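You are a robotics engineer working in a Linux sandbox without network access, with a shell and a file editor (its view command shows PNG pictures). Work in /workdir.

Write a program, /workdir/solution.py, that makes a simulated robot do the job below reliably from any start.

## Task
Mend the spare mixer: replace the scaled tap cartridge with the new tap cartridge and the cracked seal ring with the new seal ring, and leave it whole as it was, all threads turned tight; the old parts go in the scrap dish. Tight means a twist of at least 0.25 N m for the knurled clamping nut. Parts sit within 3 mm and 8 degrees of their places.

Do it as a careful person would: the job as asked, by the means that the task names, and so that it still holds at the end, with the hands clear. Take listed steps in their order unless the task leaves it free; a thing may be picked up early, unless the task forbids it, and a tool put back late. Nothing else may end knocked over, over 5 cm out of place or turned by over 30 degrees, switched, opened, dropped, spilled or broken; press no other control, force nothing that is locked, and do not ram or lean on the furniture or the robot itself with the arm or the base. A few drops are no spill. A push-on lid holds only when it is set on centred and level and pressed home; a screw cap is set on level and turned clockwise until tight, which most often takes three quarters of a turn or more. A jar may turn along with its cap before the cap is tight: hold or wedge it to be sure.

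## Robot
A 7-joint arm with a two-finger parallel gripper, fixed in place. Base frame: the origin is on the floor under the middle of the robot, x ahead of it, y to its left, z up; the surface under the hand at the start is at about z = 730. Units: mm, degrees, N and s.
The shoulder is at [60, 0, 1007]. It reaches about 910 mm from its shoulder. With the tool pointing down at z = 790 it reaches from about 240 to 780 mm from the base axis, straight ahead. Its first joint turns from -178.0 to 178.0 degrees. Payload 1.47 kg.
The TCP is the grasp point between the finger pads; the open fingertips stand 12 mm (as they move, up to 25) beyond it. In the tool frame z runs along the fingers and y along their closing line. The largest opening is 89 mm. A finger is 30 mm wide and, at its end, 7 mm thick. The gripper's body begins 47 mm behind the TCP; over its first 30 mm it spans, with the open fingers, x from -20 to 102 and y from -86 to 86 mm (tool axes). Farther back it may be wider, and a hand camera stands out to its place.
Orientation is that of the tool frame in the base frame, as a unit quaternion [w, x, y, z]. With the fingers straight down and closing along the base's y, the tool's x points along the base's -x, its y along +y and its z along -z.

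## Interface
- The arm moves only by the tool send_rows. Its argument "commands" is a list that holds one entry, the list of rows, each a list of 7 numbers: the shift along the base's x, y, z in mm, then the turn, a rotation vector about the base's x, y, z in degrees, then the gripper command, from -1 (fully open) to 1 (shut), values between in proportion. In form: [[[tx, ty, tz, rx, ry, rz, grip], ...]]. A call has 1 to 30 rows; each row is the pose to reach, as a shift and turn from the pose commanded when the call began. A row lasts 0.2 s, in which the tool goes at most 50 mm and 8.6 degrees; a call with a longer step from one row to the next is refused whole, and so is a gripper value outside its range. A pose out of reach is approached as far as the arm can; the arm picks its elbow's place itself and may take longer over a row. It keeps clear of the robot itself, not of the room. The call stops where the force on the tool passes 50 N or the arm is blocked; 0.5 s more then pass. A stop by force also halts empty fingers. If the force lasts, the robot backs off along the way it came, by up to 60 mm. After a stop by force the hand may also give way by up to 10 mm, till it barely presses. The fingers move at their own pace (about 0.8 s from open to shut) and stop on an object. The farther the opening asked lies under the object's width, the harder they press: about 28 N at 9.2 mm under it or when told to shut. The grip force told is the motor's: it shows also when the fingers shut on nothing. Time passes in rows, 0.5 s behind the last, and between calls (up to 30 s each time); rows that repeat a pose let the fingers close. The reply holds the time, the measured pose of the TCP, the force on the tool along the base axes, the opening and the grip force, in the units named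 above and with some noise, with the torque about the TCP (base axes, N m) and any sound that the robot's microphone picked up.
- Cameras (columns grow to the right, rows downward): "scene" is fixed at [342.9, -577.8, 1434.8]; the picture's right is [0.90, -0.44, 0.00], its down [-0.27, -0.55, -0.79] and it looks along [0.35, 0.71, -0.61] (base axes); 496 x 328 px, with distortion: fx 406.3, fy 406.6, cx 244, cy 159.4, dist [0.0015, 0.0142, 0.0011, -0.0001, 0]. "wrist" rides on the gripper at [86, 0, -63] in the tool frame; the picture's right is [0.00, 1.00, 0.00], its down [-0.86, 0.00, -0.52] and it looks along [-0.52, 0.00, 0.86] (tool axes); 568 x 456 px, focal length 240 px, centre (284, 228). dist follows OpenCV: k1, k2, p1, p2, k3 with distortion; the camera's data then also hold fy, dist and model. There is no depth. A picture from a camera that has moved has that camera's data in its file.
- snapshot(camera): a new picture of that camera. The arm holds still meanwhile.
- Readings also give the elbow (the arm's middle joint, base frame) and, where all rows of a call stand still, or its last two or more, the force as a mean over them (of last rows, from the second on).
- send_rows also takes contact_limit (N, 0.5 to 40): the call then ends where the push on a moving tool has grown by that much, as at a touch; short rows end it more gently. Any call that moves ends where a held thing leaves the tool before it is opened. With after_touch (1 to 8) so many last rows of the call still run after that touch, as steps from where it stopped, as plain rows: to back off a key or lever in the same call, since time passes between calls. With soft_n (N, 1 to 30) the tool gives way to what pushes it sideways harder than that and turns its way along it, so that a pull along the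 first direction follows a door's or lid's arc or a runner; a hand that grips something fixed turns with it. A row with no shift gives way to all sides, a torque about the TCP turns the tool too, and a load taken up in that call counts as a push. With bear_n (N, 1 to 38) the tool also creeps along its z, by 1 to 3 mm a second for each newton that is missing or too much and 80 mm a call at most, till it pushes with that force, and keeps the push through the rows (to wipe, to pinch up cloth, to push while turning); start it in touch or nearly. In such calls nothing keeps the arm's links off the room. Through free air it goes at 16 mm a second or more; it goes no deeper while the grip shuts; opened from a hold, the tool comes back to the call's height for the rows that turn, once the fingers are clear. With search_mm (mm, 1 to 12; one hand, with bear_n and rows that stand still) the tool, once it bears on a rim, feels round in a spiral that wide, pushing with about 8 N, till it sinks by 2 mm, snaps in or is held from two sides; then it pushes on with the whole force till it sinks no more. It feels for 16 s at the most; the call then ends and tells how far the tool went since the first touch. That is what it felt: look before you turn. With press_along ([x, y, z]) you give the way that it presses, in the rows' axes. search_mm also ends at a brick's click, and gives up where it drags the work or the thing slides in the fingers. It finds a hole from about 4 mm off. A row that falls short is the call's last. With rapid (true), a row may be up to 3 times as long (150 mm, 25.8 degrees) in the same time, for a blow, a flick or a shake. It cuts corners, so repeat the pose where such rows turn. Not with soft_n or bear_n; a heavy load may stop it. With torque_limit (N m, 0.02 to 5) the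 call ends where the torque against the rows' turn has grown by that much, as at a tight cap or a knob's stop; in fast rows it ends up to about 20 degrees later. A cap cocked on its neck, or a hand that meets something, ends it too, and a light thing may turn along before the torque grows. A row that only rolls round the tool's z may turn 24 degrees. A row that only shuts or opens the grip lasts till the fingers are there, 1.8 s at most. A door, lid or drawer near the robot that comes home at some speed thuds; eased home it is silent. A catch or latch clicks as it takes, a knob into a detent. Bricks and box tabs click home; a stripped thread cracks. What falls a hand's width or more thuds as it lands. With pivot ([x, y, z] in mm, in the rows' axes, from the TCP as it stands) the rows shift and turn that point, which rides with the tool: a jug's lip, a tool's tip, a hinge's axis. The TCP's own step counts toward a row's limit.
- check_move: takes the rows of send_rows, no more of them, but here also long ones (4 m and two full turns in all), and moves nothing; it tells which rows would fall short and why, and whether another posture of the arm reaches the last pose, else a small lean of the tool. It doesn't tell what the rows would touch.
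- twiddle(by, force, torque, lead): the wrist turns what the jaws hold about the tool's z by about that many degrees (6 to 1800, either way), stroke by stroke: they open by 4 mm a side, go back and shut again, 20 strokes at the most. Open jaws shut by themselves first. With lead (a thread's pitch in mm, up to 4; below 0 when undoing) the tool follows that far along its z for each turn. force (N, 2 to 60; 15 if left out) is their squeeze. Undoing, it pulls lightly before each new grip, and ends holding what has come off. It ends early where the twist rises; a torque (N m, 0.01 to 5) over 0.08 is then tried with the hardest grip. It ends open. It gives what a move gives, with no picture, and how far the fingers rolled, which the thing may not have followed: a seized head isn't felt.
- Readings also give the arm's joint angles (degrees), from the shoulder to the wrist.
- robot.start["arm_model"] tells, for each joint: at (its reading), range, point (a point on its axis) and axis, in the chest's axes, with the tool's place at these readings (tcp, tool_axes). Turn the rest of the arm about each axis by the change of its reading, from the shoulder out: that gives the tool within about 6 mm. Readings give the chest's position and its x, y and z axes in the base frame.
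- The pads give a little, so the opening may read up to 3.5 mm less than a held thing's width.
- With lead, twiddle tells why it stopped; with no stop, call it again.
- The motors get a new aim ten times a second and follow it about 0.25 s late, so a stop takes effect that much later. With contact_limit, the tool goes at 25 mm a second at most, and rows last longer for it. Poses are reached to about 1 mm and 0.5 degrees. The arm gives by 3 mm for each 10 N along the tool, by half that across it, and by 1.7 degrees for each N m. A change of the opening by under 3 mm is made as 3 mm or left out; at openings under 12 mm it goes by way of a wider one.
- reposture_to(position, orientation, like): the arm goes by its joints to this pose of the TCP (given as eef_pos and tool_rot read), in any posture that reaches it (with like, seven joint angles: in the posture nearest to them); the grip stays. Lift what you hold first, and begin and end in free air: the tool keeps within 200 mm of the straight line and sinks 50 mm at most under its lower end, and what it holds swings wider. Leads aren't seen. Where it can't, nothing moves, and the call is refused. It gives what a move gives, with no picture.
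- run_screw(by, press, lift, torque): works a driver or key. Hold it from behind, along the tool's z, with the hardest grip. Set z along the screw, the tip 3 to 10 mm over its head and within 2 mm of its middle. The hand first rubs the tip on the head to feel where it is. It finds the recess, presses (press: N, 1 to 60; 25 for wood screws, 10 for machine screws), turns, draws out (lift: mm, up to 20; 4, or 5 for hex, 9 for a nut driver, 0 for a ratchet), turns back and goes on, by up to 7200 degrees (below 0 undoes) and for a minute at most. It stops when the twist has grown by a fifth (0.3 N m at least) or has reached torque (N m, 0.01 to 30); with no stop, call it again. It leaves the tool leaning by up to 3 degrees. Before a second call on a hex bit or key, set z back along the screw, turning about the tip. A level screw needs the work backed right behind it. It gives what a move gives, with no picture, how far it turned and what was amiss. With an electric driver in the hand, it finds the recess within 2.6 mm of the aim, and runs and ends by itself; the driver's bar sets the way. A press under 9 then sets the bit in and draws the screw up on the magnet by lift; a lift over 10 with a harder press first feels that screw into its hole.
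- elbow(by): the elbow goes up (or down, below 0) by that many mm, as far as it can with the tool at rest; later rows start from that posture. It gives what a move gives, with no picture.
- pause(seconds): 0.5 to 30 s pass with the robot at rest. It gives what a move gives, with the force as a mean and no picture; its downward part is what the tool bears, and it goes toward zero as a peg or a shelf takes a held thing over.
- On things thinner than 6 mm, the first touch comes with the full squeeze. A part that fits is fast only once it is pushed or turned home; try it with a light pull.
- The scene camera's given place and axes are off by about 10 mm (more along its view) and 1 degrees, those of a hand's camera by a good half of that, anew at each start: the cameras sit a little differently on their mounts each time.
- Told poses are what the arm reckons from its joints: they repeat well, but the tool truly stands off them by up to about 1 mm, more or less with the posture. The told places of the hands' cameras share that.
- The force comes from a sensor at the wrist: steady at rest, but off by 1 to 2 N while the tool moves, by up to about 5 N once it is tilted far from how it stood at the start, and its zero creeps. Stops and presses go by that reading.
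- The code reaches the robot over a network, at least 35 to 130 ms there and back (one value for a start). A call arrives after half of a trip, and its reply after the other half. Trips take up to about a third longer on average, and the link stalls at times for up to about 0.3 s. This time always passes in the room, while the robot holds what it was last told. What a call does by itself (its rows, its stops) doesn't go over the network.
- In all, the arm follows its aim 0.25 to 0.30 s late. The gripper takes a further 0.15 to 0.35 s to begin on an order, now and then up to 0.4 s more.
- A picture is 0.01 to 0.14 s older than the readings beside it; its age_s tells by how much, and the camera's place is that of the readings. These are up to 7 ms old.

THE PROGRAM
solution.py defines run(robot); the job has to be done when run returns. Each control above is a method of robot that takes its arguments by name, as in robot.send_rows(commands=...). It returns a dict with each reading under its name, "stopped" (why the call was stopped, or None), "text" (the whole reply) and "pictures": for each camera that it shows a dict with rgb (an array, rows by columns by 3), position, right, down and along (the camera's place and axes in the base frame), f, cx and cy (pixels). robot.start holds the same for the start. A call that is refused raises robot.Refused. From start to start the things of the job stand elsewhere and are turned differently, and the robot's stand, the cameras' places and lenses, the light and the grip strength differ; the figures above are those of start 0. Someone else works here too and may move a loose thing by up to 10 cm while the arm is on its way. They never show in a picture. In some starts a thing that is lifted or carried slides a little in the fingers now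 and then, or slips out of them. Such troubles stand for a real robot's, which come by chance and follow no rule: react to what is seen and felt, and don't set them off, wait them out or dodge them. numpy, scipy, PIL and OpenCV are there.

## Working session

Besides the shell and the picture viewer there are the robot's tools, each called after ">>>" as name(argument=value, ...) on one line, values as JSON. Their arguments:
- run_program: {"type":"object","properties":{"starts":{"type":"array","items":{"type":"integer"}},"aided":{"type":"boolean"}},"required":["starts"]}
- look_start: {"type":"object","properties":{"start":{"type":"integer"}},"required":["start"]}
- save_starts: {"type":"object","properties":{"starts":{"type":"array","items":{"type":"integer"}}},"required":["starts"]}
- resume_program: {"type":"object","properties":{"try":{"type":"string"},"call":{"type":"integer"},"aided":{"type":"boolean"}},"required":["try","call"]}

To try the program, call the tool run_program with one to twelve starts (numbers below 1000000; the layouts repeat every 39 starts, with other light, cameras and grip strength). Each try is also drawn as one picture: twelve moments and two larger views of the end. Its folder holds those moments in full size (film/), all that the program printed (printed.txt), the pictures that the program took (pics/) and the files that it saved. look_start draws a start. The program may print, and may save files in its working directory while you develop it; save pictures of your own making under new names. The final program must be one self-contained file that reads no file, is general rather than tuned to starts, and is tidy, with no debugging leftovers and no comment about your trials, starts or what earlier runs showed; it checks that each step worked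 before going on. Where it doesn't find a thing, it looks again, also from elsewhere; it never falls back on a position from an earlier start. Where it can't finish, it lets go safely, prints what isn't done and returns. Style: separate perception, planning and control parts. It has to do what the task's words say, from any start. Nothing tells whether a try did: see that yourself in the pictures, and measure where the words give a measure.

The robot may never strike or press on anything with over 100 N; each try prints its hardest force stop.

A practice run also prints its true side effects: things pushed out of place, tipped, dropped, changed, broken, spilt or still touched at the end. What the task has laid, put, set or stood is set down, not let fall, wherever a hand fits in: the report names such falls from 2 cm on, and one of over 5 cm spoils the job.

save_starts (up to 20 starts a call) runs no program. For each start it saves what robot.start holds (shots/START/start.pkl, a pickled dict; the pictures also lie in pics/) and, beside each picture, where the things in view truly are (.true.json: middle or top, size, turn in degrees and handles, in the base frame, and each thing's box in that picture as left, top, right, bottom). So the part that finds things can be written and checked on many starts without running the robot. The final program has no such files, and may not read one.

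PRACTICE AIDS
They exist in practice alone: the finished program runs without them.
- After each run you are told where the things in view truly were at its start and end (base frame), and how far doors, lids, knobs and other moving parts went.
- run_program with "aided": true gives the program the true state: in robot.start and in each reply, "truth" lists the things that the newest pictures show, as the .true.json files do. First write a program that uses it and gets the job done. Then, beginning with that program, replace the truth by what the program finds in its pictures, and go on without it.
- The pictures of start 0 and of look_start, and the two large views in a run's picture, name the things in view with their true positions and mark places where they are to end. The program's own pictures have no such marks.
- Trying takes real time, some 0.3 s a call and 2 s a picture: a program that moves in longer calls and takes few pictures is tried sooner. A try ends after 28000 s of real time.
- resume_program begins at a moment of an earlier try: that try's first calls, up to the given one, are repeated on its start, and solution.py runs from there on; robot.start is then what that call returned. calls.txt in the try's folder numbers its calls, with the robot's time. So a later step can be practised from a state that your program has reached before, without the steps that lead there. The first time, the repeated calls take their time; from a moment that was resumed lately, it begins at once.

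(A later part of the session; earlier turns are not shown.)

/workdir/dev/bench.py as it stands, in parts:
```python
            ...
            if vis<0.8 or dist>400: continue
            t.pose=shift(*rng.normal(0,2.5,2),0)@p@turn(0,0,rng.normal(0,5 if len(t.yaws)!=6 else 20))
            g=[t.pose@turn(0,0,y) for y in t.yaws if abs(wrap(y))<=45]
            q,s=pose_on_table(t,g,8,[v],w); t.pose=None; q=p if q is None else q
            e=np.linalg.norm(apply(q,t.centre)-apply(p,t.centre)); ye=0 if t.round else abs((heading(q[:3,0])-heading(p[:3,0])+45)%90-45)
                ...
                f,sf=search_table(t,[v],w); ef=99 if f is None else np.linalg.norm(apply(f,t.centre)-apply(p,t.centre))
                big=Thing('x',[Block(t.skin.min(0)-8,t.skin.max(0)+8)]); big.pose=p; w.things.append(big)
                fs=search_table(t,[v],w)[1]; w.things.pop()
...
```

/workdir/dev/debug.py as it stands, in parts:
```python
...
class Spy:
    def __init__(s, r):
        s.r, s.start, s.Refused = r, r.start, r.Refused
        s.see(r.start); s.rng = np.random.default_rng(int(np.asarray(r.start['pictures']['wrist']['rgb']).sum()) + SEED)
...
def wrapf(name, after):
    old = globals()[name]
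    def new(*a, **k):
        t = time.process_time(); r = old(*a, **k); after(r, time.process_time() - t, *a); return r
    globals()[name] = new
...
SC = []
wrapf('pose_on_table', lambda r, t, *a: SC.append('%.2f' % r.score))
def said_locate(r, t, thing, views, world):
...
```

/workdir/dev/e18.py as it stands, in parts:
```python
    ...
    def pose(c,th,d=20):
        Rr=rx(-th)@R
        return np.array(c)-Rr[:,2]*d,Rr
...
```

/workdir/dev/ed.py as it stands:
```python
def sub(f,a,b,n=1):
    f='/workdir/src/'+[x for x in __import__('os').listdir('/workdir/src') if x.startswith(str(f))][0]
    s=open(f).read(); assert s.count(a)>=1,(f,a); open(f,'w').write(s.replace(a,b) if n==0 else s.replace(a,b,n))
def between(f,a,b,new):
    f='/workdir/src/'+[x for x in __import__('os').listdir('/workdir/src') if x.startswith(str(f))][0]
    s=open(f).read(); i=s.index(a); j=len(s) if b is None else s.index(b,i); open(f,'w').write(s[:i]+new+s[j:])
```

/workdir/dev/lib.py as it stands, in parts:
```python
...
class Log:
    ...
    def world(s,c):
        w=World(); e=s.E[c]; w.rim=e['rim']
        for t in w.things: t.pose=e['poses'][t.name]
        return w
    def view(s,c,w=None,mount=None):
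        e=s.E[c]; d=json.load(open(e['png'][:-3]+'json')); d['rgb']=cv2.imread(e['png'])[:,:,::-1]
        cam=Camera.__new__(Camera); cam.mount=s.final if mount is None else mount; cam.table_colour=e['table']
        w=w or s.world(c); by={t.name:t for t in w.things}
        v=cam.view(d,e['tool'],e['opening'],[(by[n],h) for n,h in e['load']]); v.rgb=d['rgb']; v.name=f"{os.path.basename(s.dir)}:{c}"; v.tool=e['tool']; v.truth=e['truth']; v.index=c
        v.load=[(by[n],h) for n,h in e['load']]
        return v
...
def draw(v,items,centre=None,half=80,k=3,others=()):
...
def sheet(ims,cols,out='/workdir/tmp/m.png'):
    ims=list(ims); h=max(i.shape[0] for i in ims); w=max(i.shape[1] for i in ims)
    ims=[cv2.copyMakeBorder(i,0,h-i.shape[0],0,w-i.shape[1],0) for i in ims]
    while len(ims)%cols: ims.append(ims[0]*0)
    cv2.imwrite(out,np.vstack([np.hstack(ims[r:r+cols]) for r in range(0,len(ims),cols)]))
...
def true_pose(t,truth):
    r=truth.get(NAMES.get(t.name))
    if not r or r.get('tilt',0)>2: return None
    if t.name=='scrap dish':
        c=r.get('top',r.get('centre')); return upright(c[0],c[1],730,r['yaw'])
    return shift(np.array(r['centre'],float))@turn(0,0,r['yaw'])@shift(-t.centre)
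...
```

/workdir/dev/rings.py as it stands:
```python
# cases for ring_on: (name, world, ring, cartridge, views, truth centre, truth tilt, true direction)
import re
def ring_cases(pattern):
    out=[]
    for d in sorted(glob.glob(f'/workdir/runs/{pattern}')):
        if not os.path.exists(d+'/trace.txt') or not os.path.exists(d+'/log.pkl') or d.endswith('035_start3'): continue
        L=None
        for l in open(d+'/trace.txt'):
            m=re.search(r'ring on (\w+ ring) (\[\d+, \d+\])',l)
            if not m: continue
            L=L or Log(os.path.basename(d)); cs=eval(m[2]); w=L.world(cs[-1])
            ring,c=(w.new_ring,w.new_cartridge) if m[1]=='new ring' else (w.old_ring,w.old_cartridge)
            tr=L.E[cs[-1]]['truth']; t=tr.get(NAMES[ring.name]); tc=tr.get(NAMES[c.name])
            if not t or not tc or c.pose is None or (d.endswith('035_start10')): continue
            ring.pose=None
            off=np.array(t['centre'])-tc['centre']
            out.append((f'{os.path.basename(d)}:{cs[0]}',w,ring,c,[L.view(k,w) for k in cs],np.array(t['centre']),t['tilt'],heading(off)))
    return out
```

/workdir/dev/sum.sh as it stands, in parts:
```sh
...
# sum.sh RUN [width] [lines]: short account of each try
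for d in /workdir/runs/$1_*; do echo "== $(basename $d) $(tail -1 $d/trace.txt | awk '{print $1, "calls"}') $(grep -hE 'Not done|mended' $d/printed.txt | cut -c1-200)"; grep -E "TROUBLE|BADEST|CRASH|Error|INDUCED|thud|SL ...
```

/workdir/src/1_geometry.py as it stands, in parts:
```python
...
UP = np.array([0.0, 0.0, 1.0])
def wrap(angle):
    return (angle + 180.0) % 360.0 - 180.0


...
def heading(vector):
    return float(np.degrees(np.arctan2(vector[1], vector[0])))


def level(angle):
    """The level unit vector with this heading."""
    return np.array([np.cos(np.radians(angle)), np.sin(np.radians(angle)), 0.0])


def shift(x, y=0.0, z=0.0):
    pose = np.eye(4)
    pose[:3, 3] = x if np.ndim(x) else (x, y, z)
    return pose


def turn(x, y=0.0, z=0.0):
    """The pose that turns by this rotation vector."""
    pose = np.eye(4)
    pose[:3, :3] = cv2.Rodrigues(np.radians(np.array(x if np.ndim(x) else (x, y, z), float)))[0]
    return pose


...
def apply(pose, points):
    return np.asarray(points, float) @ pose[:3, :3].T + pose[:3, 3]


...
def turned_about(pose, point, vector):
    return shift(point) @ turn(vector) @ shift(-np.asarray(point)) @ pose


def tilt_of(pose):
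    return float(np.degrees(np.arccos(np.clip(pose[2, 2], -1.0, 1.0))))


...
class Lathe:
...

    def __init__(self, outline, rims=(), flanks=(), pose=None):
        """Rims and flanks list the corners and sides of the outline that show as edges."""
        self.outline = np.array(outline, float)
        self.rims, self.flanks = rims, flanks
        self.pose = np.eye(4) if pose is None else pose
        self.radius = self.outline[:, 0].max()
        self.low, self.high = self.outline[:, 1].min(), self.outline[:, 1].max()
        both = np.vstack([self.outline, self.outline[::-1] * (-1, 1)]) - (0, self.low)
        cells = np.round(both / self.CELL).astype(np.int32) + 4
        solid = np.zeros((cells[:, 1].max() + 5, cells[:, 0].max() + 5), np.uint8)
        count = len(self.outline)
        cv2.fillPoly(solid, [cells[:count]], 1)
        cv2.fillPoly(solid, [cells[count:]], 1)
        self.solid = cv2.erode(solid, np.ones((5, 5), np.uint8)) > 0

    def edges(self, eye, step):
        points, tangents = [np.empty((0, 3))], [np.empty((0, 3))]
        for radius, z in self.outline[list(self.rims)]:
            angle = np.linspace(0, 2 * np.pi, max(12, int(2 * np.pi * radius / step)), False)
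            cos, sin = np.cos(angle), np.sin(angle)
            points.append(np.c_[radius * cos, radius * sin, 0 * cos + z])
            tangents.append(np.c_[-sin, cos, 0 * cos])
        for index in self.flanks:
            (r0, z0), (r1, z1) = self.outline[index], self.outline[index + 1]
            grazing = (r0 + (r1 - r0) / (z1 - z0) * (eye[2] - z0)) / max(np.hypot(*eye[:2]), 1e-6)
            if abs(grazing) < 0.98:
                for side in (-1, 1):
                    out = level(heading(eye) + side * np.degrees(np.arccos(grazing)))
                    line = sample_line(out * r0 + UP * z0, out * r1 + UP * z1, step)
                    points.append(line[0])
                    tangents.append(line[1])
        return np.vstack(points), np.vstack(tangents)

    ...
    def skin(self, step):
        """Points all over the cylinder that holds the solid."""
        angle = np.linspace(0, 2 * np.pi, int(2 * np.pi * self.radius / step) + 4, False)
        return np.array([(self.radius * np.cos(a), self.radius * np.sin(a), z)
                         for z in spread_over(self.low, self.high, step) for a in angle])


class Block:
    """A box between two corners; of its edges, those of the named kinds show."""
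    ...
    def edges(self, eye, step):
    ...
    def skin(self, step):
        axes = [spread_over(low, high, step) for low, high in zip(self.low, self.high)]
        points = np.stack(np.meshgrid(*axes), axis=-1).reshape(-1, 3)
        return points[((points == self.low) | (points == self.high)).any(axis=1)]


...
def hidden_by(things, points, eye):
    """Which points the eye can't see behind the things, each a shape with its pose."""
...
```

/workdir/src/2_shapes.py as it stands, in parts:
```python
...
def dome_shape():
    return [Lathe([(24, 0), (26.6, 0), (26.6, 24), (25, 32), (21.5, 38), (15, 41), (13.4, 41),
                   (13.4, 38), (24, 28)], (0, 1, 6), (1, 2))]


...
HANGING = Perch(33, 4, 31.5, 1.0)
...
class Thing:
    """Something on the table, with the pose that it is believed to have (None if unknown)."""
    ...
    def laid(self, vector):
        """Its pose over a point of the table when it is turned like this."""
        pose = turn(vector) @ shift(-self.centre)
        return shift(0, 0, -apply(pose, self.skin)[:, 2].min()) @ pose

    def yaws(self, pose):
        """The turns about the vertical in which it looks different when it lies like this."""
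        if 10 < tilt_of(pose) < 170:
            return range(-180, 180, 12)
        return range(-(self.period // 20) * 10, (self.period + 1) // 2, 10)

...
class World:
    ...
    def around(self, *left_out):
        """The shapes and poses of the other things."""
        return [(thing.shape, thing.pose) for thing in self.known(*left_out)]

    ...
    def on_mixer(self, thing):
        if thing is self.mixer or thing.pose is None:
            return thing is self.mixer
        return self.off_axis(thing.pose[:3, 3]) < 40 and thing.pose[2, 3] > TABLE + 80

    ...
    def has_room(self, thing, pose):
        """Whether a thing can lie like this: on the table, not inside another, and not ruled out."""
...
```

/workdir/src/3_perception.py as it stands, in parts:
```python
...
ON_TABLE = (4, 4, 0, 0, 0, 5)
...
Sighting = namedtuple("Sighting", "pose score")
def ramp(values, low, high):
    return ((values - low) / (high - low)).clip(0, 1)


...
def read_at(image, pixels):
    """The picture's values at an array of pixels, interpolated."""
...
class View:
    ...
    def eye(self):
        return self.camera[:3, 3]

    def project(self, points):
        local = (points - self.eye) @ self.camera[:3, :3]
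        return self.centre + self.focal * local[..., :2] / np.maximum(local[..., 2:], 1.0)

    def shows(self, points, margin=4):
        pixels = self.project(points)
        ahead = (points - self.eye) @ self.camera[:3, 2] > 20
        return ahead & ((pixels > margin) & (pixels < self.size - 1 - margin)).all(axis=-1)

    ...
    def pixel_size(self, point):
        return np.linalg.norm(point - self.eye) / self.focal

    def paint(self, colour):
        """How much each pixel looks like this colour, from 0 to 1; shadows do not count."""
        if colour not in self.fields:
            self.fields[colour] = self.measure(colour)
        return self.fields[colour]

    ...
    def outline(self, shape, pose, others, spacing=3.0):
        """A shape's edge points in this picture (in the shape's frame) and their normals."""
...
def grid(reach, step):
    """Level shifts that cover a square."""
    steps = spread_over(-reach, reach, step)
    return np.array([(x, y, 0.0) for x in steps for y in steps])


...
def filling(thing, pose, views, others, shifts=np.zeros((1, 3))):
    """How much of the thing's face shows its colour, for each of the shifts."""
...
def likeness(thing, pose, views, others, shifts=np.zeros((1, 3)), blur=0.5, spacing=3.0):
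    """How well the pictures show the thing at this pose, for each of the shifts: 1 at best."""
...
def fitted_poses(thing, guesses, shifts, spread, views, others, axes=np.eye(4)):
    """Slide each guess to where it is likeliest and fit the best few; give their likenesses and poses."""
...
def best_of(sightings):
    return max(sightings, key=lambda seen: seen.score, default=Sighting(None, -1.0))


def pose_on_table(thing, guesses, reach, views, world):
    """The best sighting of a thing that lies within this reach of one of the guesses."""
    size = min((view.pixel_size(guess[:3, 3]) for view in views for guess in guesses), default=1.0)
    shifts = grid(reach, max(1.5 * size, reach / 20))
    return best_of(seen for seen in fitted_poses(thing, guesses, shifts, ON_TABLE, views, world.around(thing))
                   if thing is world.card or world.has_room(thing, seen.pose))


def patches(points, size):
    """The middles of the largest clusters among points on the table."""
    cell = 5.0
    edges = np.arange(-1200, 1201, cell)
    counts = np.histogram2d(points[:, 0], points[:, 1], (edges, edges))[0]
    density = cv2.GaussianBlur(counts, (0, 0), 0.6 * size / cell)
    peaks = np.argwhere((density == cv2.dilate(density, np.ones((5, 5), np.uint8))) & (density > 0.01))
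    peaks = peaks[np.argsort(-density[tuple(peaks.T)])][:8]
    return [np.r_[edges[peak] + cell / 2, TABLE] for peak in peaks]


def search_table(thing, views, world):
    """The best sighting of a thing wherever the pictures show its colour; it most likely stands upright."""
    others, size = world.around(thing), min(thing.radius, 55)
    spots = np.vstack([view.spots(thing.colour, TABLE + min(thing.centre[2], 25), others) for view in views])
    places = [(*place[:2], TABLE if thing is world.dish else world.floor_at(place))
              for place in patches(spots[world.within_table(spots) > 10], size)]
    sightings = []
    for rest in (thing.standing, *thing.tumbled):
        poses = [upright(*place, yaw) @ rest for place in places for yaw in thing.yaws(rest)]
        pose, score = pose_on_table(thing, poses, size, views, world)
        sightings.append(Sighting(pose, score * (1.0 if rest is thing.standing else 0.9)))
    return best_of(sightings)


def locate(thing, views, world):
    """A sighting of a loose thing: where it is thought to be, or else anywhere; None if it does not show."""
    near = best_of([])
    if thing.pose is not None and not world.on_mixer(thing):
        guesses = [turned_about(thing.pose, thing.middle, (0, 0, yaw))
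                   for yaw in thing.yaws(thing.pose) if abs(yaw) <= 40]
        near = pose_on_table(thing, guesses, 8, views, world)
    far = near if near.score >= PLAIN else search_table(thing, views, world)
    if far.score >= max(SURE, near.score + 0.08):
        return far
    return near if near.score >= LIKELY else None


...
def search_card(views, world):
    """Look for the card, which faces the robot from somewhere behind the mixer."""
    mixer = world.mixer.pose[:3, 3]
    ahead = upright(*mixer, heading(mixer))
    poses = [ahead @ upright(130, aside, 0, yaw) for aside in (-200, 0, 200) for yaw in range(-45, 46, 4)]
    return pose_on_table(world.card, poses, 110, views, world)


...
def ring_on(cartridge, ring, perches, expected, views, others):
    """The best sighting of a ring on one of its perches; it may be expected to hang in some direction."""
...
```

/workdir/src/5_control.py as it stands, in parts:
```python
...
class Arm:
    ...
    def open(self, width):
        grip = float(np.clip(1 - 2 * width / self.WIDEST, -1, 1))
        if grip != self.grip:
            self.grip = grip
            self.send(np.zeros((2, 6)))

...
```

```bash
cd /workdir && sed -n 1,26p runs/037_start1/trace.txt | cut -c1-200; echo ...; grep -n -A16 "^ *9[0-9].* put" runs/037_start1/trace.txt | cut -c1-220; sed -n 1,12p runs/037_start5/trace.txt | cut -c1-200;  grep -B12 -m1 "shift_aside" runs/037_start5/trace.txt | cut -c1-200; grep -A4 -m1 "shift_aside" runs/037_start5/trace.txt
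```

```text
   0  survey
   5   card ['0.18', '0.47'] [ 832.6 -134.3  864. ] 2 3.4s
   6      * elbow {'by': 200} [ 362.8 -112.4 1099.8] F [0.4 0.1 0.1] w 88.9 j7 -117 out of reach, approached as far as the arm can: row 1
  13      * elbow {'by': 200} [650.2  25.6 966.1] F [0.2 0.1 0.1] w 88.9 j7 15 out of reach, approached as far as the arm can: row 1
  16   card ['0.47'] [ 832.6 -131.7  864. ] 2 3.3s
  16  mixer [614.4   6.9 730. ] 89.9 mount [ 81.8  -0.1 -60.7]
  16   locate scrap dish [8, 10, 12, 16] 0.40 [ 630.5 -180.7  743.7] yaw -67 tilt 0 | err [-1.5  1.3  0. ] truth yaw -67 tilt 0 1.8s
  16   locate new cartridge [8, 10, 12, 16] 0.46/0.15 [714.3 235.3 764. ] yaw 14 tilt 0 | err [ 0.3 -3.7 -0. ] truth yaw -175 tilt 0 BADEST 11.3s
  16   locate new ring [8, 10, 12, 16] 0.60 [505.5  95.2 734. ] yaw 2 tilt 0 | err [-0.5 -0.8  0. ] truth yaw 70 tilt 0 0.6s
  16  take_off handle
  16   grasp handle
  20    held w 43.7 [614.8   6.9 902.9] lean 0 j7 -59/-59
  21     * send_rows {} [614.8   7.  914.5] F [ 0.5  0.1 -1.6] w 43.7 j7 -59 heard: pop
  22   put
  24    hold kept 0.16 [464.1 -67.8 823. ] yaw 60 tilt 0 | err [38.1 67.2 -0. ] truth yaw -120 tilt 0 BADEST
  27      * send_rows {'contact_limit': 3} [ 445.6 -101.7  756.9] F [0.3 0.  0. ] w 43.7 j7 -47 stopped in row 12: touch
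  30     locate handle [30] 0.20/0.41/0.34 [ 424.9 -136.   743. ] yaw -121 tilt 0 | err [-2.1 -1.  -0. ] truth yaw -120 tilt 0 3.2s
  30  take_off dome cover
  30   grasp dome cover
  34    held w 52.6 [614.5   7.1 861.8] lean 0 j7 0/1
  35     * send_rows {} [614.6   7.1 873.7] F [ 0.5  0.4 -0.5] w 52.6 j7 0 heard: pop
  36   put
  38    hold kept 0.34 [514.1 232.4 830.4] yaw -150 tilt 0 | err [-0.9 -0.6 -0.6] truth yaw -60 tilt 0
  41      * send_rows {'contact_limit': 3} [514.4 231.8 757.7] F [ 0.5  0.4 -0.1] w 52.6 j7 2 stopped in row 12: touch
  44     locate dome cover [44] 0.32/0.32/0.43/0.15 [514.3 231.8 750.5] yaw -150 tilt 0 | err [-0.7 -1.2  0.5] truth yaw -60 tilt 0 2.4s
  44  take_off clamping nut
...
   0  survey
   5   card ['0.15', '0.49'] [948.2   4.1 864. ] 1 2.5s
   6      * elbow {'by': 200} [ 364.3 -107.2 1099.6] F [ 0.   0.1 -0.2] w 88.9 j7 -122 out of reach, approached as far as the arm can: row 1
  15   card ['0.51'] [948.2   8.9 864. ] 1 2.5s
  15  mixer [715.4  58.3 730. ] 90.1 mount [ 86.2   4.4 -65.3]
  15   locate scrap dish [8, 10, 12, 15] 0.40 [ 702.2 -296.7  743.8] yaw -82 tilt 0 | err [0.2 2.3 0. ] truth yaw -83 tilt None 1.5s
  15   locate new cartridge [8, 10, 12, 15] 0.41/0.14 [742.6 158.6 764. ] yaw -41 tilt 0 | err [ 0.6  0.6 -0. ] truth yaw -40 tilt 0 9.1s
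  15   locate new ring [8, 10, 12, 15] 0.51 [479.8 154.3 734. ] yaw -0 tilt 0 | err [0.8 0.3 0. ] truth yaw -160 tilt 0 0.7s
  15  take_off handle
  15   grasp handle
  19    held w 43.8 [715.3  58.2 902.8] lean 0 j7 -59/-55
  20     * send_rows {} [715.4  58.2 914.3] F [-0.1  0.1 -1.8] w 43.8 j7 -58 heard: pop
 137    ring on cracked ring [135, 137] 0.44 dir 0 exp 116 z -1 [ 701.4 -296.1  737. ] yaw 90 tilt 0 | err [ 0.4 -0.1 -1. ] truth yaw -172 tilt 0
 137  insert new cartridge
 137   find_rib new cartridge
 139     locate new cartridge [139] 0.45 [742.7 159.2 764. ] yaw -43 tilt 0 | err [ 0.7  1.2 -0. ] truth yaw -40 tilt 0 0.2s
 139    rib 0.10 at 137
 141     locate new cartridge [141] 0.39/0.38/0.13 [742.9 158.4 764. ] yaw -40 tilt 0 | err [ 0.9  0.4 -0. ] truth yaw -40 tilt 0 1.7s
 141    rib 0.12 at 50
 143     locate new cartridge [143] 0.46 [742.8 159.  764. ] yaw -44 tilt 0 | err [ 0.8  1.  -0. ] truth yaw -40 tilt 0 0.3s
 143    rib 0.07 at 136
 143    rib [742.8 159.  764. ] yaw -44 tilt 0 | err [ 0.8  1.  -0. ] truth yaw -40 tilt 0
 143   take new cartridge
 143    transfer None 0.1s
 143   shift_aside new cartridge
 143   shift_aside new cartridge
 143    take new cartridge
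 143     transfer None 0.4s
 143    take new cartridge
 143     transfer None 0.4s
```

```bash
cd /workdir && cat > dev/t16.py <<'EOF'
exec(open('/workdir/dev/lib.py').read())
ims=[]
for run,c in (('037_start8',45),('037_start1',44),('037_start3',None)):
    L=Log(run)
    if c is None: c=[k for k in L.E if L.E[k]['poses']['dome cover'] is not None and L.E[k]['poses']['dome cover'][2,3]<740][0]
    w=L.world(c); v=L.view(c,w); t=w.dome; p=true_pose(t,v.truth)
    ims.append(draw(v,[],apply(p,t.centre),60,3)); ims.append(draw(v,[(t.shape,p)],apply(p,t.centre),60,3))
    s=search_table(t,[v],w); print(s.score,tilt_of(s.pose),likeness(t,p,[v],w.around(t)),filling(t,p,[v],w.around(t)))
    ims.append(draw(v,[(t.shape,s.pose)],apply(s.pose,t.centre),60,3))
sheet(ims,3)
EOF
python3 dev/t16.py
```

```text
0.45671247337721727 89.99999999998501 [0.11] [0.62]
0.38270467716189244 90.00000000004563 [0.14] [0.83]
0.3582143359219533 0.0 [0.25] [0.86]
```

View /workdir/tmp/m.png

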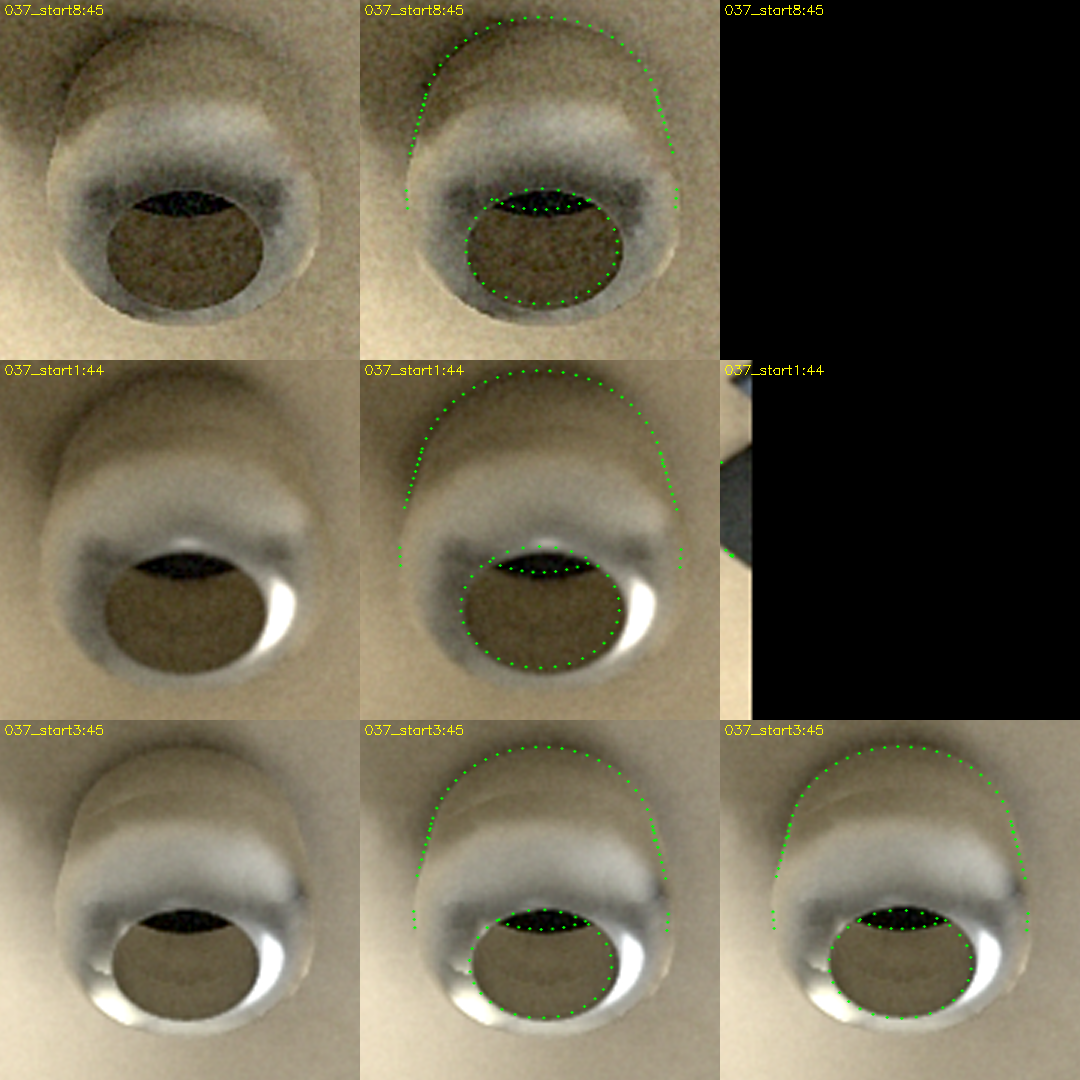

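```bash
cd /workdir && cat > /tmp/e6.py <<'EOF'
exec(open('/workdir/dev/ed.py').read())
sub(1,'''    def __init__(self, outline, rims=(), flanks=(), pose=None):
        """Rims and flanks list the corners and sides of the outline that show as edges."""
        self.outline = np.array(outline, float)
        self.rims, self.flanks = rims, flanks
''','''    def __init__(self, outline, rims=(), flanks=(), bends=(), pose=None):
        """Rims list the corners that show as edges; flanks and bends the sides and rounded corners
        that do so where the sight grazes them."""
        self.outline = np.array(outline, float)
        self.rims, self.flanks, self.bends = rims, flanks, bends
''')
between(1,'        for radius, z in self.outline[list(self.rims)]:','        for index in self.flanks','''        for index in (*self.rims, *self.bends):
            radius, z = self.outline[index]
            angle = np.linspace(0, 2 * np.pi, max(12, int(2 * np.pi * radius / step)), False)
            if index in self.bends:
                outward = eye[0] * np.cos(angle) + eye[1] * np.sin(angle) - radius
                before, after = (rise * outward - widening * (eye[2] - z)
                                 for widening, rise in np.diff(self.outline[index - 1:index + 2], axis=0))
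                angle = angle[before * after < 0]
            cos, sin = np.cos(angle), np.sin(angle)
            points.append(np.c_[radius * cos, radius * sin, 0 * cos + z])
            tangents.append(np.c_[-sin, cos, 0 * cos])
''')
sub(2,'(0, 1, 6), (1, 2))]','(0, 1, 6), (1, 2, 3), (2, 3, 4, 5))]')
sub(2,'pose = turn(vector) @ shift(-self.centre)','pose = turn(vector) @ shift(0, 0, -self.centre[2])')
sub(3,'''def search_table(''','''def in_sight(thing, pose, views, others):
    """The largest share of a thing at this pose that a picture has in full sight."""
    points = apply(pose, thing.skin[::3])
    return max(np.mean(view.shows(points) & ~hidden_by([*view.hand, *others], points, view.eye)) for view in views)


def search_table(''')
between(3,'def pose_on_table(','def patches(','''def poses_on_table(thing, guesses, reach, views, world):
    """Sightings of a thing that lies within this reach of one of the guesses."""
    size = min((view.pixel_size(guess[:3, 3]) for view in views for guess in guesses), default=1.0)
    shifts = grid(reach, max(1.5 * size, reach / 20))
    return [seen for seen in fitted_poses(thing, guesses, shifts, ON_TABLE, views, world.around(thing))
            if thing is world.card or world.has_room(thing, seen.pose)]


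''')
sub(3,'''        pose, score = pose_on_table(thing, poses, size, views, world)
        sightings.append(Sighting(pose, score * (1.0 if rest is thing.standing else 0.9)))
''','''        for pose, score in poses_on_table(thing, poses, size, views, world):
            odds = ramp(in_sight(thing, pose, views, others), 0.2, 0.6) * (1.0 if rest is thing.standing else 0.9)
            sightings.append(Sighting(pose, score * odds))
''')
sub(3,'near = pose_on_table(thing, guesses, 8, views, world)','near = best_of(poses_on_table(thing, guesses, 8, views, world))')
sub(3,'return pose_on_table(world.card, poses, 110, views, world)','return best_of(poses_on_table(world.card, poses, 110, views, world))')
s=open('/workdir/dev/debug.py').read()
s=s.replace("wrapf('pose_on_table', lambda r, t, *a: SC.append('%.2f' % r.score))","wrapf('poses_on_table', lambda r, t, *a: SC.append('%.2f' % best_of(r).score))")
open('/workdir/dev/debug.py','w').write(s)
s=open('/workdir/dev/bench.py').read()
s=s.replace("g=[t.pose@turn(0,0,y) for y in t.yaws if abs(wrap(y))<=45]","g=[turned_about(t.pose,t.middle,(0,0,y)) for y in t.yaws(t.pose) if abs(y)<=40]").replace("q,s=pose_on_table(t,g,8,[v],w)","q,s=best_of(poses_on_table(t,g,8,[v],w))").replace("5 if len(t.yaws)!=6 else 20","5 if t.period!=90 else 20").replace("Thing('x',[Block(t.skin.min(0)-8,t.skin.max(0)+8)])","Thing('x',[Block(t.skin.min(0)-8,t.skin.max(0)+8)],'')")
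open('/workdir/dev/bench.py','w').write(s)
EOF
python3 /tmp/e6.py; python3 dev/t16.py; cp tmp/m.png tmp/m2.png
cat > dev/t17.py <<'EOF'
exec(open('/workdir/dev/lib.py').read()); exec(open('/workdir/dev/rings.py').read())
C=[c for c in ring_cases('03[57]*') if c[1].on_mixer(c[3]) and abs(wrap(heading(c[1].mixer.pose[:3,0])+110))<40]; ims=[]
def band(mixer,view,zs):
    t=heading(view.eye-mixer.pose[:3,3]); P=np.array([[mixer.pose[:3,3]+20*level(t+a)+UP*z for z in zs] for a in range(-60,61,15)])
    return read_at(view.paint('brass'),view.project(P)).mean(axis=1)
for name,w,ring,c,vs,tc,tt,td in C:
    print(name,ring.name[:3],'tilt',tt,'z %.0f'%(tc[2]-c.pose[2,3]),' '.join(''.join(str(min(9,int(x*10))) for x in band(w.mixer,v,zs)) for zs in ((104,106,108),(113,115,117)) for v in vs))
    if ring is w.new_ring and '037' in name: ims+= [draw(v,[],apply(c.pose,(0,0,25)),50,1.8) for v in vs]
sheet(ims[:36],8)
EOF
python3 dev/t17.py
```

```text
0.24750878901886608 0.0 [0.16] [0.62]
0.3345479372305111 0.0 [0.18] [0.83]
0.38550978509588285 0.0 [0.29] [0.86]
035_start0:98 cra tilt 30 z 32 022100000 000059984 000003999 541000493
035_start0:173 new tilt 31 z 32 531000000 009998641 499500203 100999995
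035_start5:103 cra tilt 31 z 32 000000000 300599994 000169999 790009998
035_start6:100 cra tilt 31 z 32 000599982 021000000 582005994 000008798
035_start7:92 cra tilt 31 z 32 099820002 000019991 010001789 998100390
035_start7:181 new tilt 31 z 32 200000000 799999841 999740000 999999990
035_start8:102 cra tilt 32 z 32 000000000 000099973 000014874 570005998
035_start8:224 new tilt 30 z 32 000059950 279990000 000000690 296000000
035_start9:100 cra tilt 31 z 32 000000000 009999996 000589999 300799999
035_start9:200 new tilt 30 z 35 950000000 999999861 299960011 899999996
037_start10:92 cra tilt 31 z 32 000000000 100699992 000038589 870029996
037_start10:180 new tilt 28 z 32 000000200 899999972 884200000 999999995
037_start10:196 new tilt 0 z 14 965353579 898676899 999999999 999999999
037_start10:215 new tilt 0 z 14 898576899 975435689 999999999 999999999
037_start10:233 new tilt 0 z 14 997658799 998765779 999999999 999999999
037_start10:252 new tilt 0 z 14 975332468 999787899 999999999 999999999
037_start10:268 new tilt 0 z 14 999767789 986444569 999999999 999999999
037_start10:286 new tilt 0 z 14 987555699 997666899 999999999 999999999
037_start10:305 new tilt 0 z 14 998766789 965334369 999999999 999999999
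037_start10:321 new tilt 14 z 24 009999930 000000003 000122000 000002899
037_start20:99 cra tilt 30 z 32 099610000 000029992 000002989 998200330
037_start20:194 new tilt 30 z 32 000998740 000000000 400089993 000750500
037_start3:100 cra tilt 31 z 32 589710000 100089963 020001898 993002998
037_start3:174 new tilt 30 z 32 000899750 003100000 000039993 000041022
037_start6:100 cra tilt 30 z 32 000189980 064100000 796002891 000003689
037_start6:181 new tilt 0 z -88 599999840 169999999 699999994 599999999
037_start6:227 new tilt 29 z 34 299999730 720000000 099999994 499902105
037_start7:91 cra tilt 32 z 32 000000003 000699993 000059999 990039997
037_start7:160 new tilt 30 z 33 400000000 009999740 999980000 106999991
037_start8:113 cra tilt 30 z 32 598600001 000039992 000000393 206100490
037_start8:218 new tilt 24 z 38 099999860 089999960 007999990 088775200
037_start8:236 new tilt 13 z 28 018991000 000000000 000000000 010000000
037_start8:264 new tilt 10 z 20 600000000 000013436 999720125 009999999
```

View /workdir/tmp/m.png

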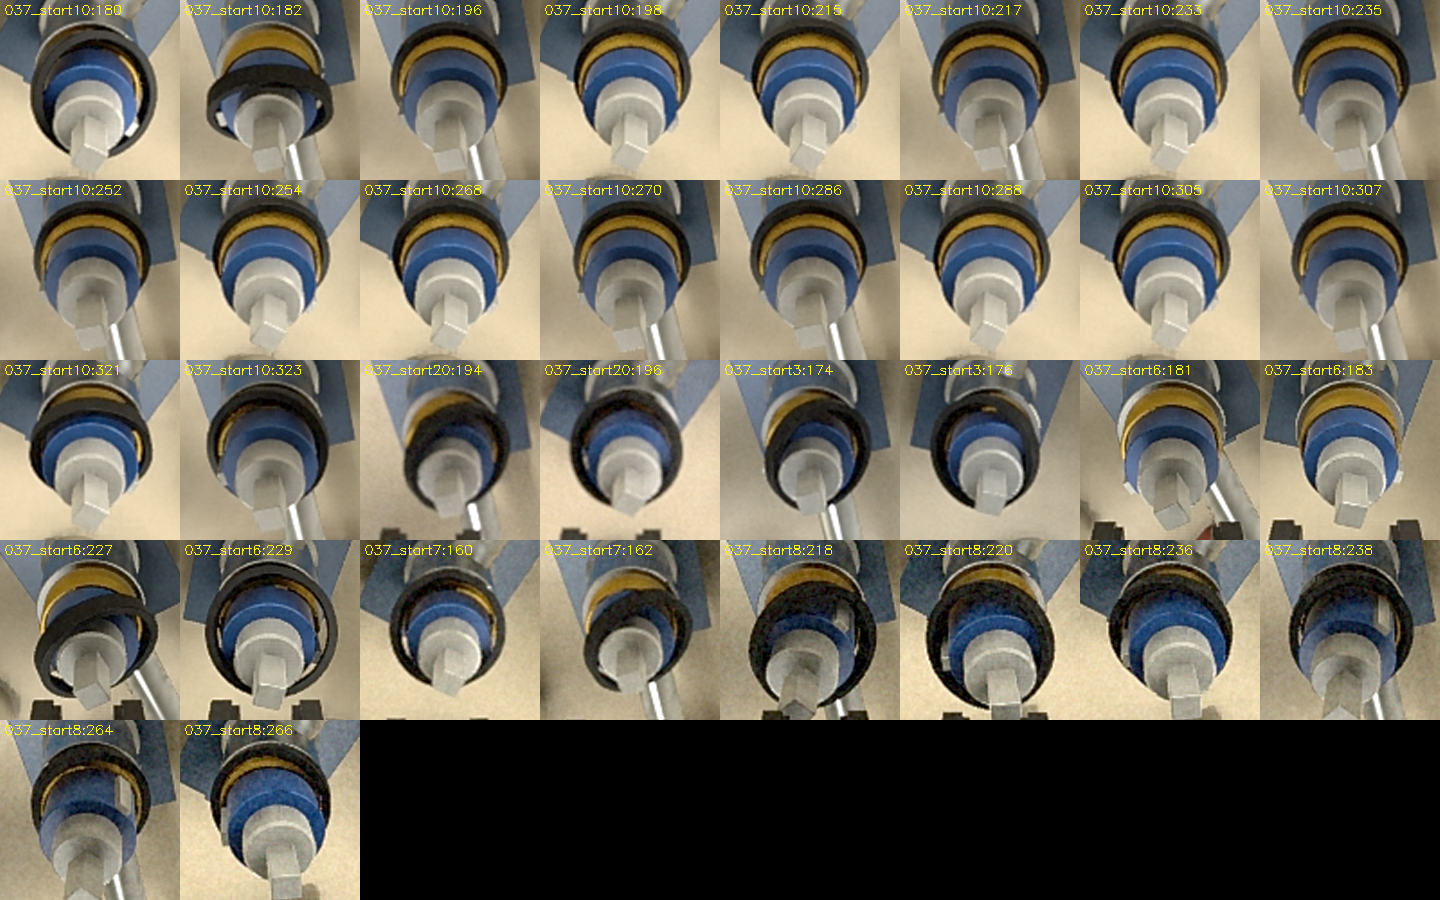

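```bash
cd /workdir && for s in 8 7 20; do echo == $s; grep -B14 -A1 "keyed" runs/037_start$s/trace.txt | sed -E 's/ +/ /g' | cut -c1-230; done; grep -A40 -m1 "fit_nut" runs/037_start8/trace.txt | sed -E 's/ +/ /g' | cut -c1-200 | tail -28
```

```text
== 8
 169 transfer w 34.7 lean 0 roll -6 0.1s
 171 locate new cartridge [171] 0.39/0.39/0.20 [664.8 258.4 764. ] yaw -38 tilt 0 | err [-0.2 -0.6 -0. ] truth yaw -30 tilt 0 2.5s
 171 grasp new cartridge
 174 held w 34.8 [665.8 259.8 783.5] lean 0 j7 10/1
 175 set_on
 177 hold kept 0.28 [613.6 107.4 897.8] yaw -91 tilt 0 | err [-0.4 -0.6 -0.2] truth yaw -83 tilt 0
 177 lower_onto
 178 * send_rows {'contact_limit': 4.0} [615.4 107.7 883.2] F [-0.6 0.4 0.8] w 34.8 j7 45 stopped in row 27: touch
 178 lowered True [0.4 0.3 7.7]
 178 key_in
 194 * send_rows {'contact_limit': 4.0} [614.9 108.2 883.3] F [-1.2 0.8 0.7] w 34.8 j7 101 stopped in row 4: touch
 195 * send_rows {'torque_limit': 0.12} [614.6 108.4 883.4] F [-1.4 1.3 0.5] w 34.8 j7 97 stopped in row 8: the torque grew by the amount asked
 197 * send_rows {'contact_limit': 4.0} [614.6 108.4 883.4] F [-1.3 0.9 0.8] w 34.8 j7 99 stopped in row 4: touch
 198 * send_rows {'torque_limit': 0.12} [614.4 108.1 883.3] F [-0.4 0.8 0.5] w 34.8 j7 108 stopped in row 15: the torque grew by the amount asked
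 199 keyed True
 201 fit_ring
== 7
 128 rib [515.5 390.3 764. ] yaw -7 tilt 0 | err [-0.5 0.3 -0. ] truth yaw -7 tilt 0
 128 take new cartridge
 128 transfer w 34.7 lean 0 roll 3 0.1s
 131 locate new cartridge [131] 0.36/0.36/0.09 [515.9 390.5 764. ] yaw -7 tilt 0 | err [-0.1 0.5 -0. ] truth yaw -7 tilt 0 1.5s
 131 grasp new cartridge
 133 held w 34.9 [515.8 391.1 783.3] lean 0 j7 7/2
 134 set_on
 136 hold kept 0.30 [663. 107.8 897.8] yaw -90 tilt 0 | err [ 0. 0.8 -0.2] truth yaw -96 tilt 0
 136 lower_onto
 137 * send_rows {'contact_limit': 4.0} [664.9 108.3 883. ] F [-0.1 0.1 0.7] w 34.9 j7 52 stopped in row 26: touch
 137 lowered True [ 0.7 -0.2 7.7]
 137 key_in
 140 * send_rows {'torque_limit': 0.12} [664.6 108.5 883. ] F [-0.2 0. 0.6] w 34.9 j7 42 stopped in row 3: the torque grew by the amount asked
 142 * send_rows {'contact_limit': 4.0} [664.5 109.1 875.3] F [0.2 0.2 0.6] w 34.9 j7 44 stopped in row 8: touch
 142 keyed True
 144 fit_ring
== 20
 164 rib 0.74 at 29
 164 rib [640.2 307.6 764. ] yaw 29 tilt 0 | err [ 0.2 -0.4 -0. ] truth yaw 29 tilt 0
 164 transfer w 34.7 lean 0 roll -46 0.1s
 166 locate new cartridge [166] 0.40/0.39/0.19 [640.1 307.8 764. ] yaw 30 tilt 0 | err [ 0.1 -0.2 -0. ] truth yaw 29 tilt 0 2.4s
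 166 grasp new cartridge
 168 held w 34.8 [639.4 308.8 783.4] lean 0 j7 -29/-47
 169 set_on
 171 hold kept 0.34 [613.6 107.6 898.1] yaw -90 tilt 0 | err [-0.4 -0.4 0.1] truth yaw -97 tilt 0
 171 lower_onto
 172 * send_rows {'contact_limit': 4.0} [615.2 107.8 882.9] F [ 0.1 -0.1 0.3] w 34.3 j7 63 stopped in row 27: touch
 172 lowered True [ 0.2 -0.1 7.5]
 172 key_in
 175 * send_rows {'torque_limit': 0.12} [614.7 108.5 882.4] F [-0.1 -0.2 0. ] w 34.3 j7 52 stopped in row 6: the torque grew by the amount asked
 177 * send_rows {'contact_limit': 4.0} [615.3 108.3 875.1] F [-0.2 -0.5 0.2] w 34.3 j7 53 stopped in row 7: touch
 177 keyed True
 179 fit_ring
 281 grasp clamping nut
 284 held w 47.2 [614.8 107.7 872.5] lean 0 j7 -3/-4
 284 tighten
 312 * send_rows {'torque_limit': 0.3} [614.5 107.7 866.1] F [-1.8 -0.2 0.9] w 46.4 j7 -106 stopped in row 3: the torque grew by the amount asked
 316 * send_rows {'torque_limit': 0.45} [614.5 107.7 866. ] F [-0.4 1.5 0.9] w 46.4 j7 -105 stopped in row 3: the torque grew by the amount asked
 316 turned 1641
 318 press_on dome cover
 318 take dome cover
 318 transfer w 52.6 lean 0 roll -7 0.1s
 321 locate dome cover [321] 0.22/0.22/0.28/0.14 [465.7 57.6 750.5] yaw -0 tilt 0 | err [-1.3 -0.4 0.5] truth yaw -104 tilt 0 3.6s
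 321 grasp dome cover
 324 held w 53.6 [466. 57.5 758.2] lean 0 j7 -2/-7
 325 set_on
 327 hold kept 0.23 [614.5 107.8 926.4] yaw -165 tilt 0 | err [-0.5 -0.2 0.4] truth yaw -104 tilt 0
 327 lower_onto
 329 * send_rows {'contact_limit': 4.0} [614.6 107.9 863.1] F [-0.9 0.6 1.1] w 53.6 j7 2 stopped in row 20: touch
 329 lowered True [-0.1 0.2 0.9]
 330 * send_rows {'contact_limit': 28} [617.6 108.5 852.6] F [-7.2 -0.8 23.8] w 53.6 j7 2 heard: snap
 331 * send_rows {} [616.3 108.4 863.6] F [4.6 1.8 1.2] w 53.6 j7 1 heard: pop
 333 press_on handle
 333 take handle
 333 transfer w 44 lean 0 roll 1 0.0s
 336 locate handle [336] 0.32/0.32/0.21 [539.2 257.6 743. ] yaw -121 tilt 0 | err [-1.8 -0.4 -0. ] truth yaw -119 tilt 0 4.3s
 336 grasp handle
 339 held w 43.6 [558.9 291.3 756.6] lean 0 j7 13/1
 340 set_on
 342 hold kept 0.30 [614.3 68.6 919.2] yaw -90 tilt 0 | err [-1.7 -0.4 0.2] truth yaw -89 tilt 0
 342 lower_onto
```

```bash
cd /workdir && cat > dev/t18.py <<'EOF'
exec(open('/workdir/dev/lib.py').read()); exec(open('/workdir/dev/rings.py').read())
C=[c for c in ring_cases('03[57]*') if c[1].on_mixer(c[3]) and abs(wrap(heading(c[1].mixer.pose[:3,0])+110))<40]; seen=set()
for name,w,ring,c,vs,tc,tt,td in C:
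    key=name.split(':')[0]+ring.name
    if key in seen or tt<25: continue
    seen.add(key); p=ring_on(c.pose,ring,(HANGING,),None,vs,w.around()).pose; o=name+' '+ring.name[:3]
    for v in vs:
        t=heading(v.eye-w.mixer.pose[:3,3]); P=np.array([w.mixer.pose[:3,3]+20*level(t+a)+UP*z for z in range(105,117,2) for a in range(-60,61,10)])
        h=hidden_by([(ring.shape,p)],P,v.eye); u=v.project(P)
        for m in (~h,h):
            o+=' | '+(' '.join('%5.2f'%np.median(read_at(f,u[m])) for f in (v.light,v.blueness,v.redness)) if m.sum()>8 else ' '*17)
    print(o)
EOF
python3 dev/t18.py
```

```text
035_start0:98 cra | -1.07 -0.20  0.07 | -0.63  0.15 -0.04 | -0.92 -0.47  0.14 | -1.06  0.02 -0.03
035_start0:173 new | -2.35 -0.23  0.13 | -1.89 -0.18  0.08 | -1.01 -0.95  0.21 | -1.87  0.02 -0.00
035_start5:103 cra | -1.65 -0.43  0.15 | -0.44  0.15 -0.05 | -1.01 -0.78  0.19 | -0.78  0.07 -0.05
035_start6:100 cra | -0.92 -0.70  0.17 | -0.85  0.08 -0.03 | -0.85 -0.16  0.06 | -0.61  0.13 -0.05
035_start7:92 cra | -0.74 -0.41  0.11 | -0.71  0.10 -0.05 | -0.93 -0.57  0.16 | -0.99  0.01 -0.02
035_start7:181 new | -1.95 -0.60  0.19 | -1.22  0.13 -0.04 | -0.82 -1.03  0.19 |                  
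035_start8:102 cra | -1.60 -0.15  0.03 | -0.62  0.14 -0.06 | -1.03 -0.67  0.17 | -1.03 -0.03 -0.02
035_start8:224 new | -1.19 -0.42  0.12 | -2.14  0.01  0.01 | -0.90 -0.59  0.13 | -1.64  0.02  0.03
035_start9:100 cra | -1.76 -0.52  0.18 | -0.57  0.16 -0.06 | -0.98 -1.25  0.22 | -0.77  0.07 -0.04
035_start9:200 new | -1.71 -0.68  0.23 | -1.56  0.08 -0.03 | -0.92 -1.08  0.21 |                  
037_start10:92 cra | -1.73 -0.24  0.09 | -0.57  0.13 -0.04 | -0.95 -0.77  0.19 | -0.84  0.05 -0.03
037_start10:180 new | -2.07 -0.24  0.10 | -1.22  0.14 -0.04 | -0.91 -1.08  0.20 |                  
037_start20:99 cra | -0.68 -0.39  0.12 | -0.65  0.10 -0.04 | -0.99 -0.49  0.14 | -1.07 -0.04 -0.01
037_start20:194 new | -0.99 -0.74  0.19 | -1.89 -0.02  0.04 | -2.28 -0.19  0.14 | -1.57  0.06  0.00
037_start3:100 cra | -0.59 -0.45  0.13 | -0.54  0.13 -0.05 | -0.93 -0.70  0.18 | -0.88  0.04 -0.01
037_start3:174 new | -0.97 -0.74  0.16 | -1.89 -0.00  0.02 | -1.86 -0.18  0.08 | -1.49 -0.02  0.03
037_start6:100 cra | -0.85 -0.63  0.16 | -0.89  0.06 -0.03 | -0.72 -0.29  0.09 | -0.56  0.13 -0.04
037_start6:227 new | -0.86 -1.19  0.21 |                   | -1.82 -0.50  0.16 | -1.56  0.11 -0.03
037_start7:91 cra | -1.74 -0.50  0.12 | -0.53  0.14 -0.05 | -0.96 -0.84  0.21 | -0.83  0.05 -0.02
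037_start7:160 new | -1.83 -0.52  0.15 | -1.88  0.01  0.03 | -0.87 -0.91  0.18 | -1.81 -0.14  0.05
037_start8:113 cra | -0.61 -0.32  0.09 | -0.66  0.11 -0.05 | -0.94 -0.51  0.15 | -1.27 -0.06 -0.02
```

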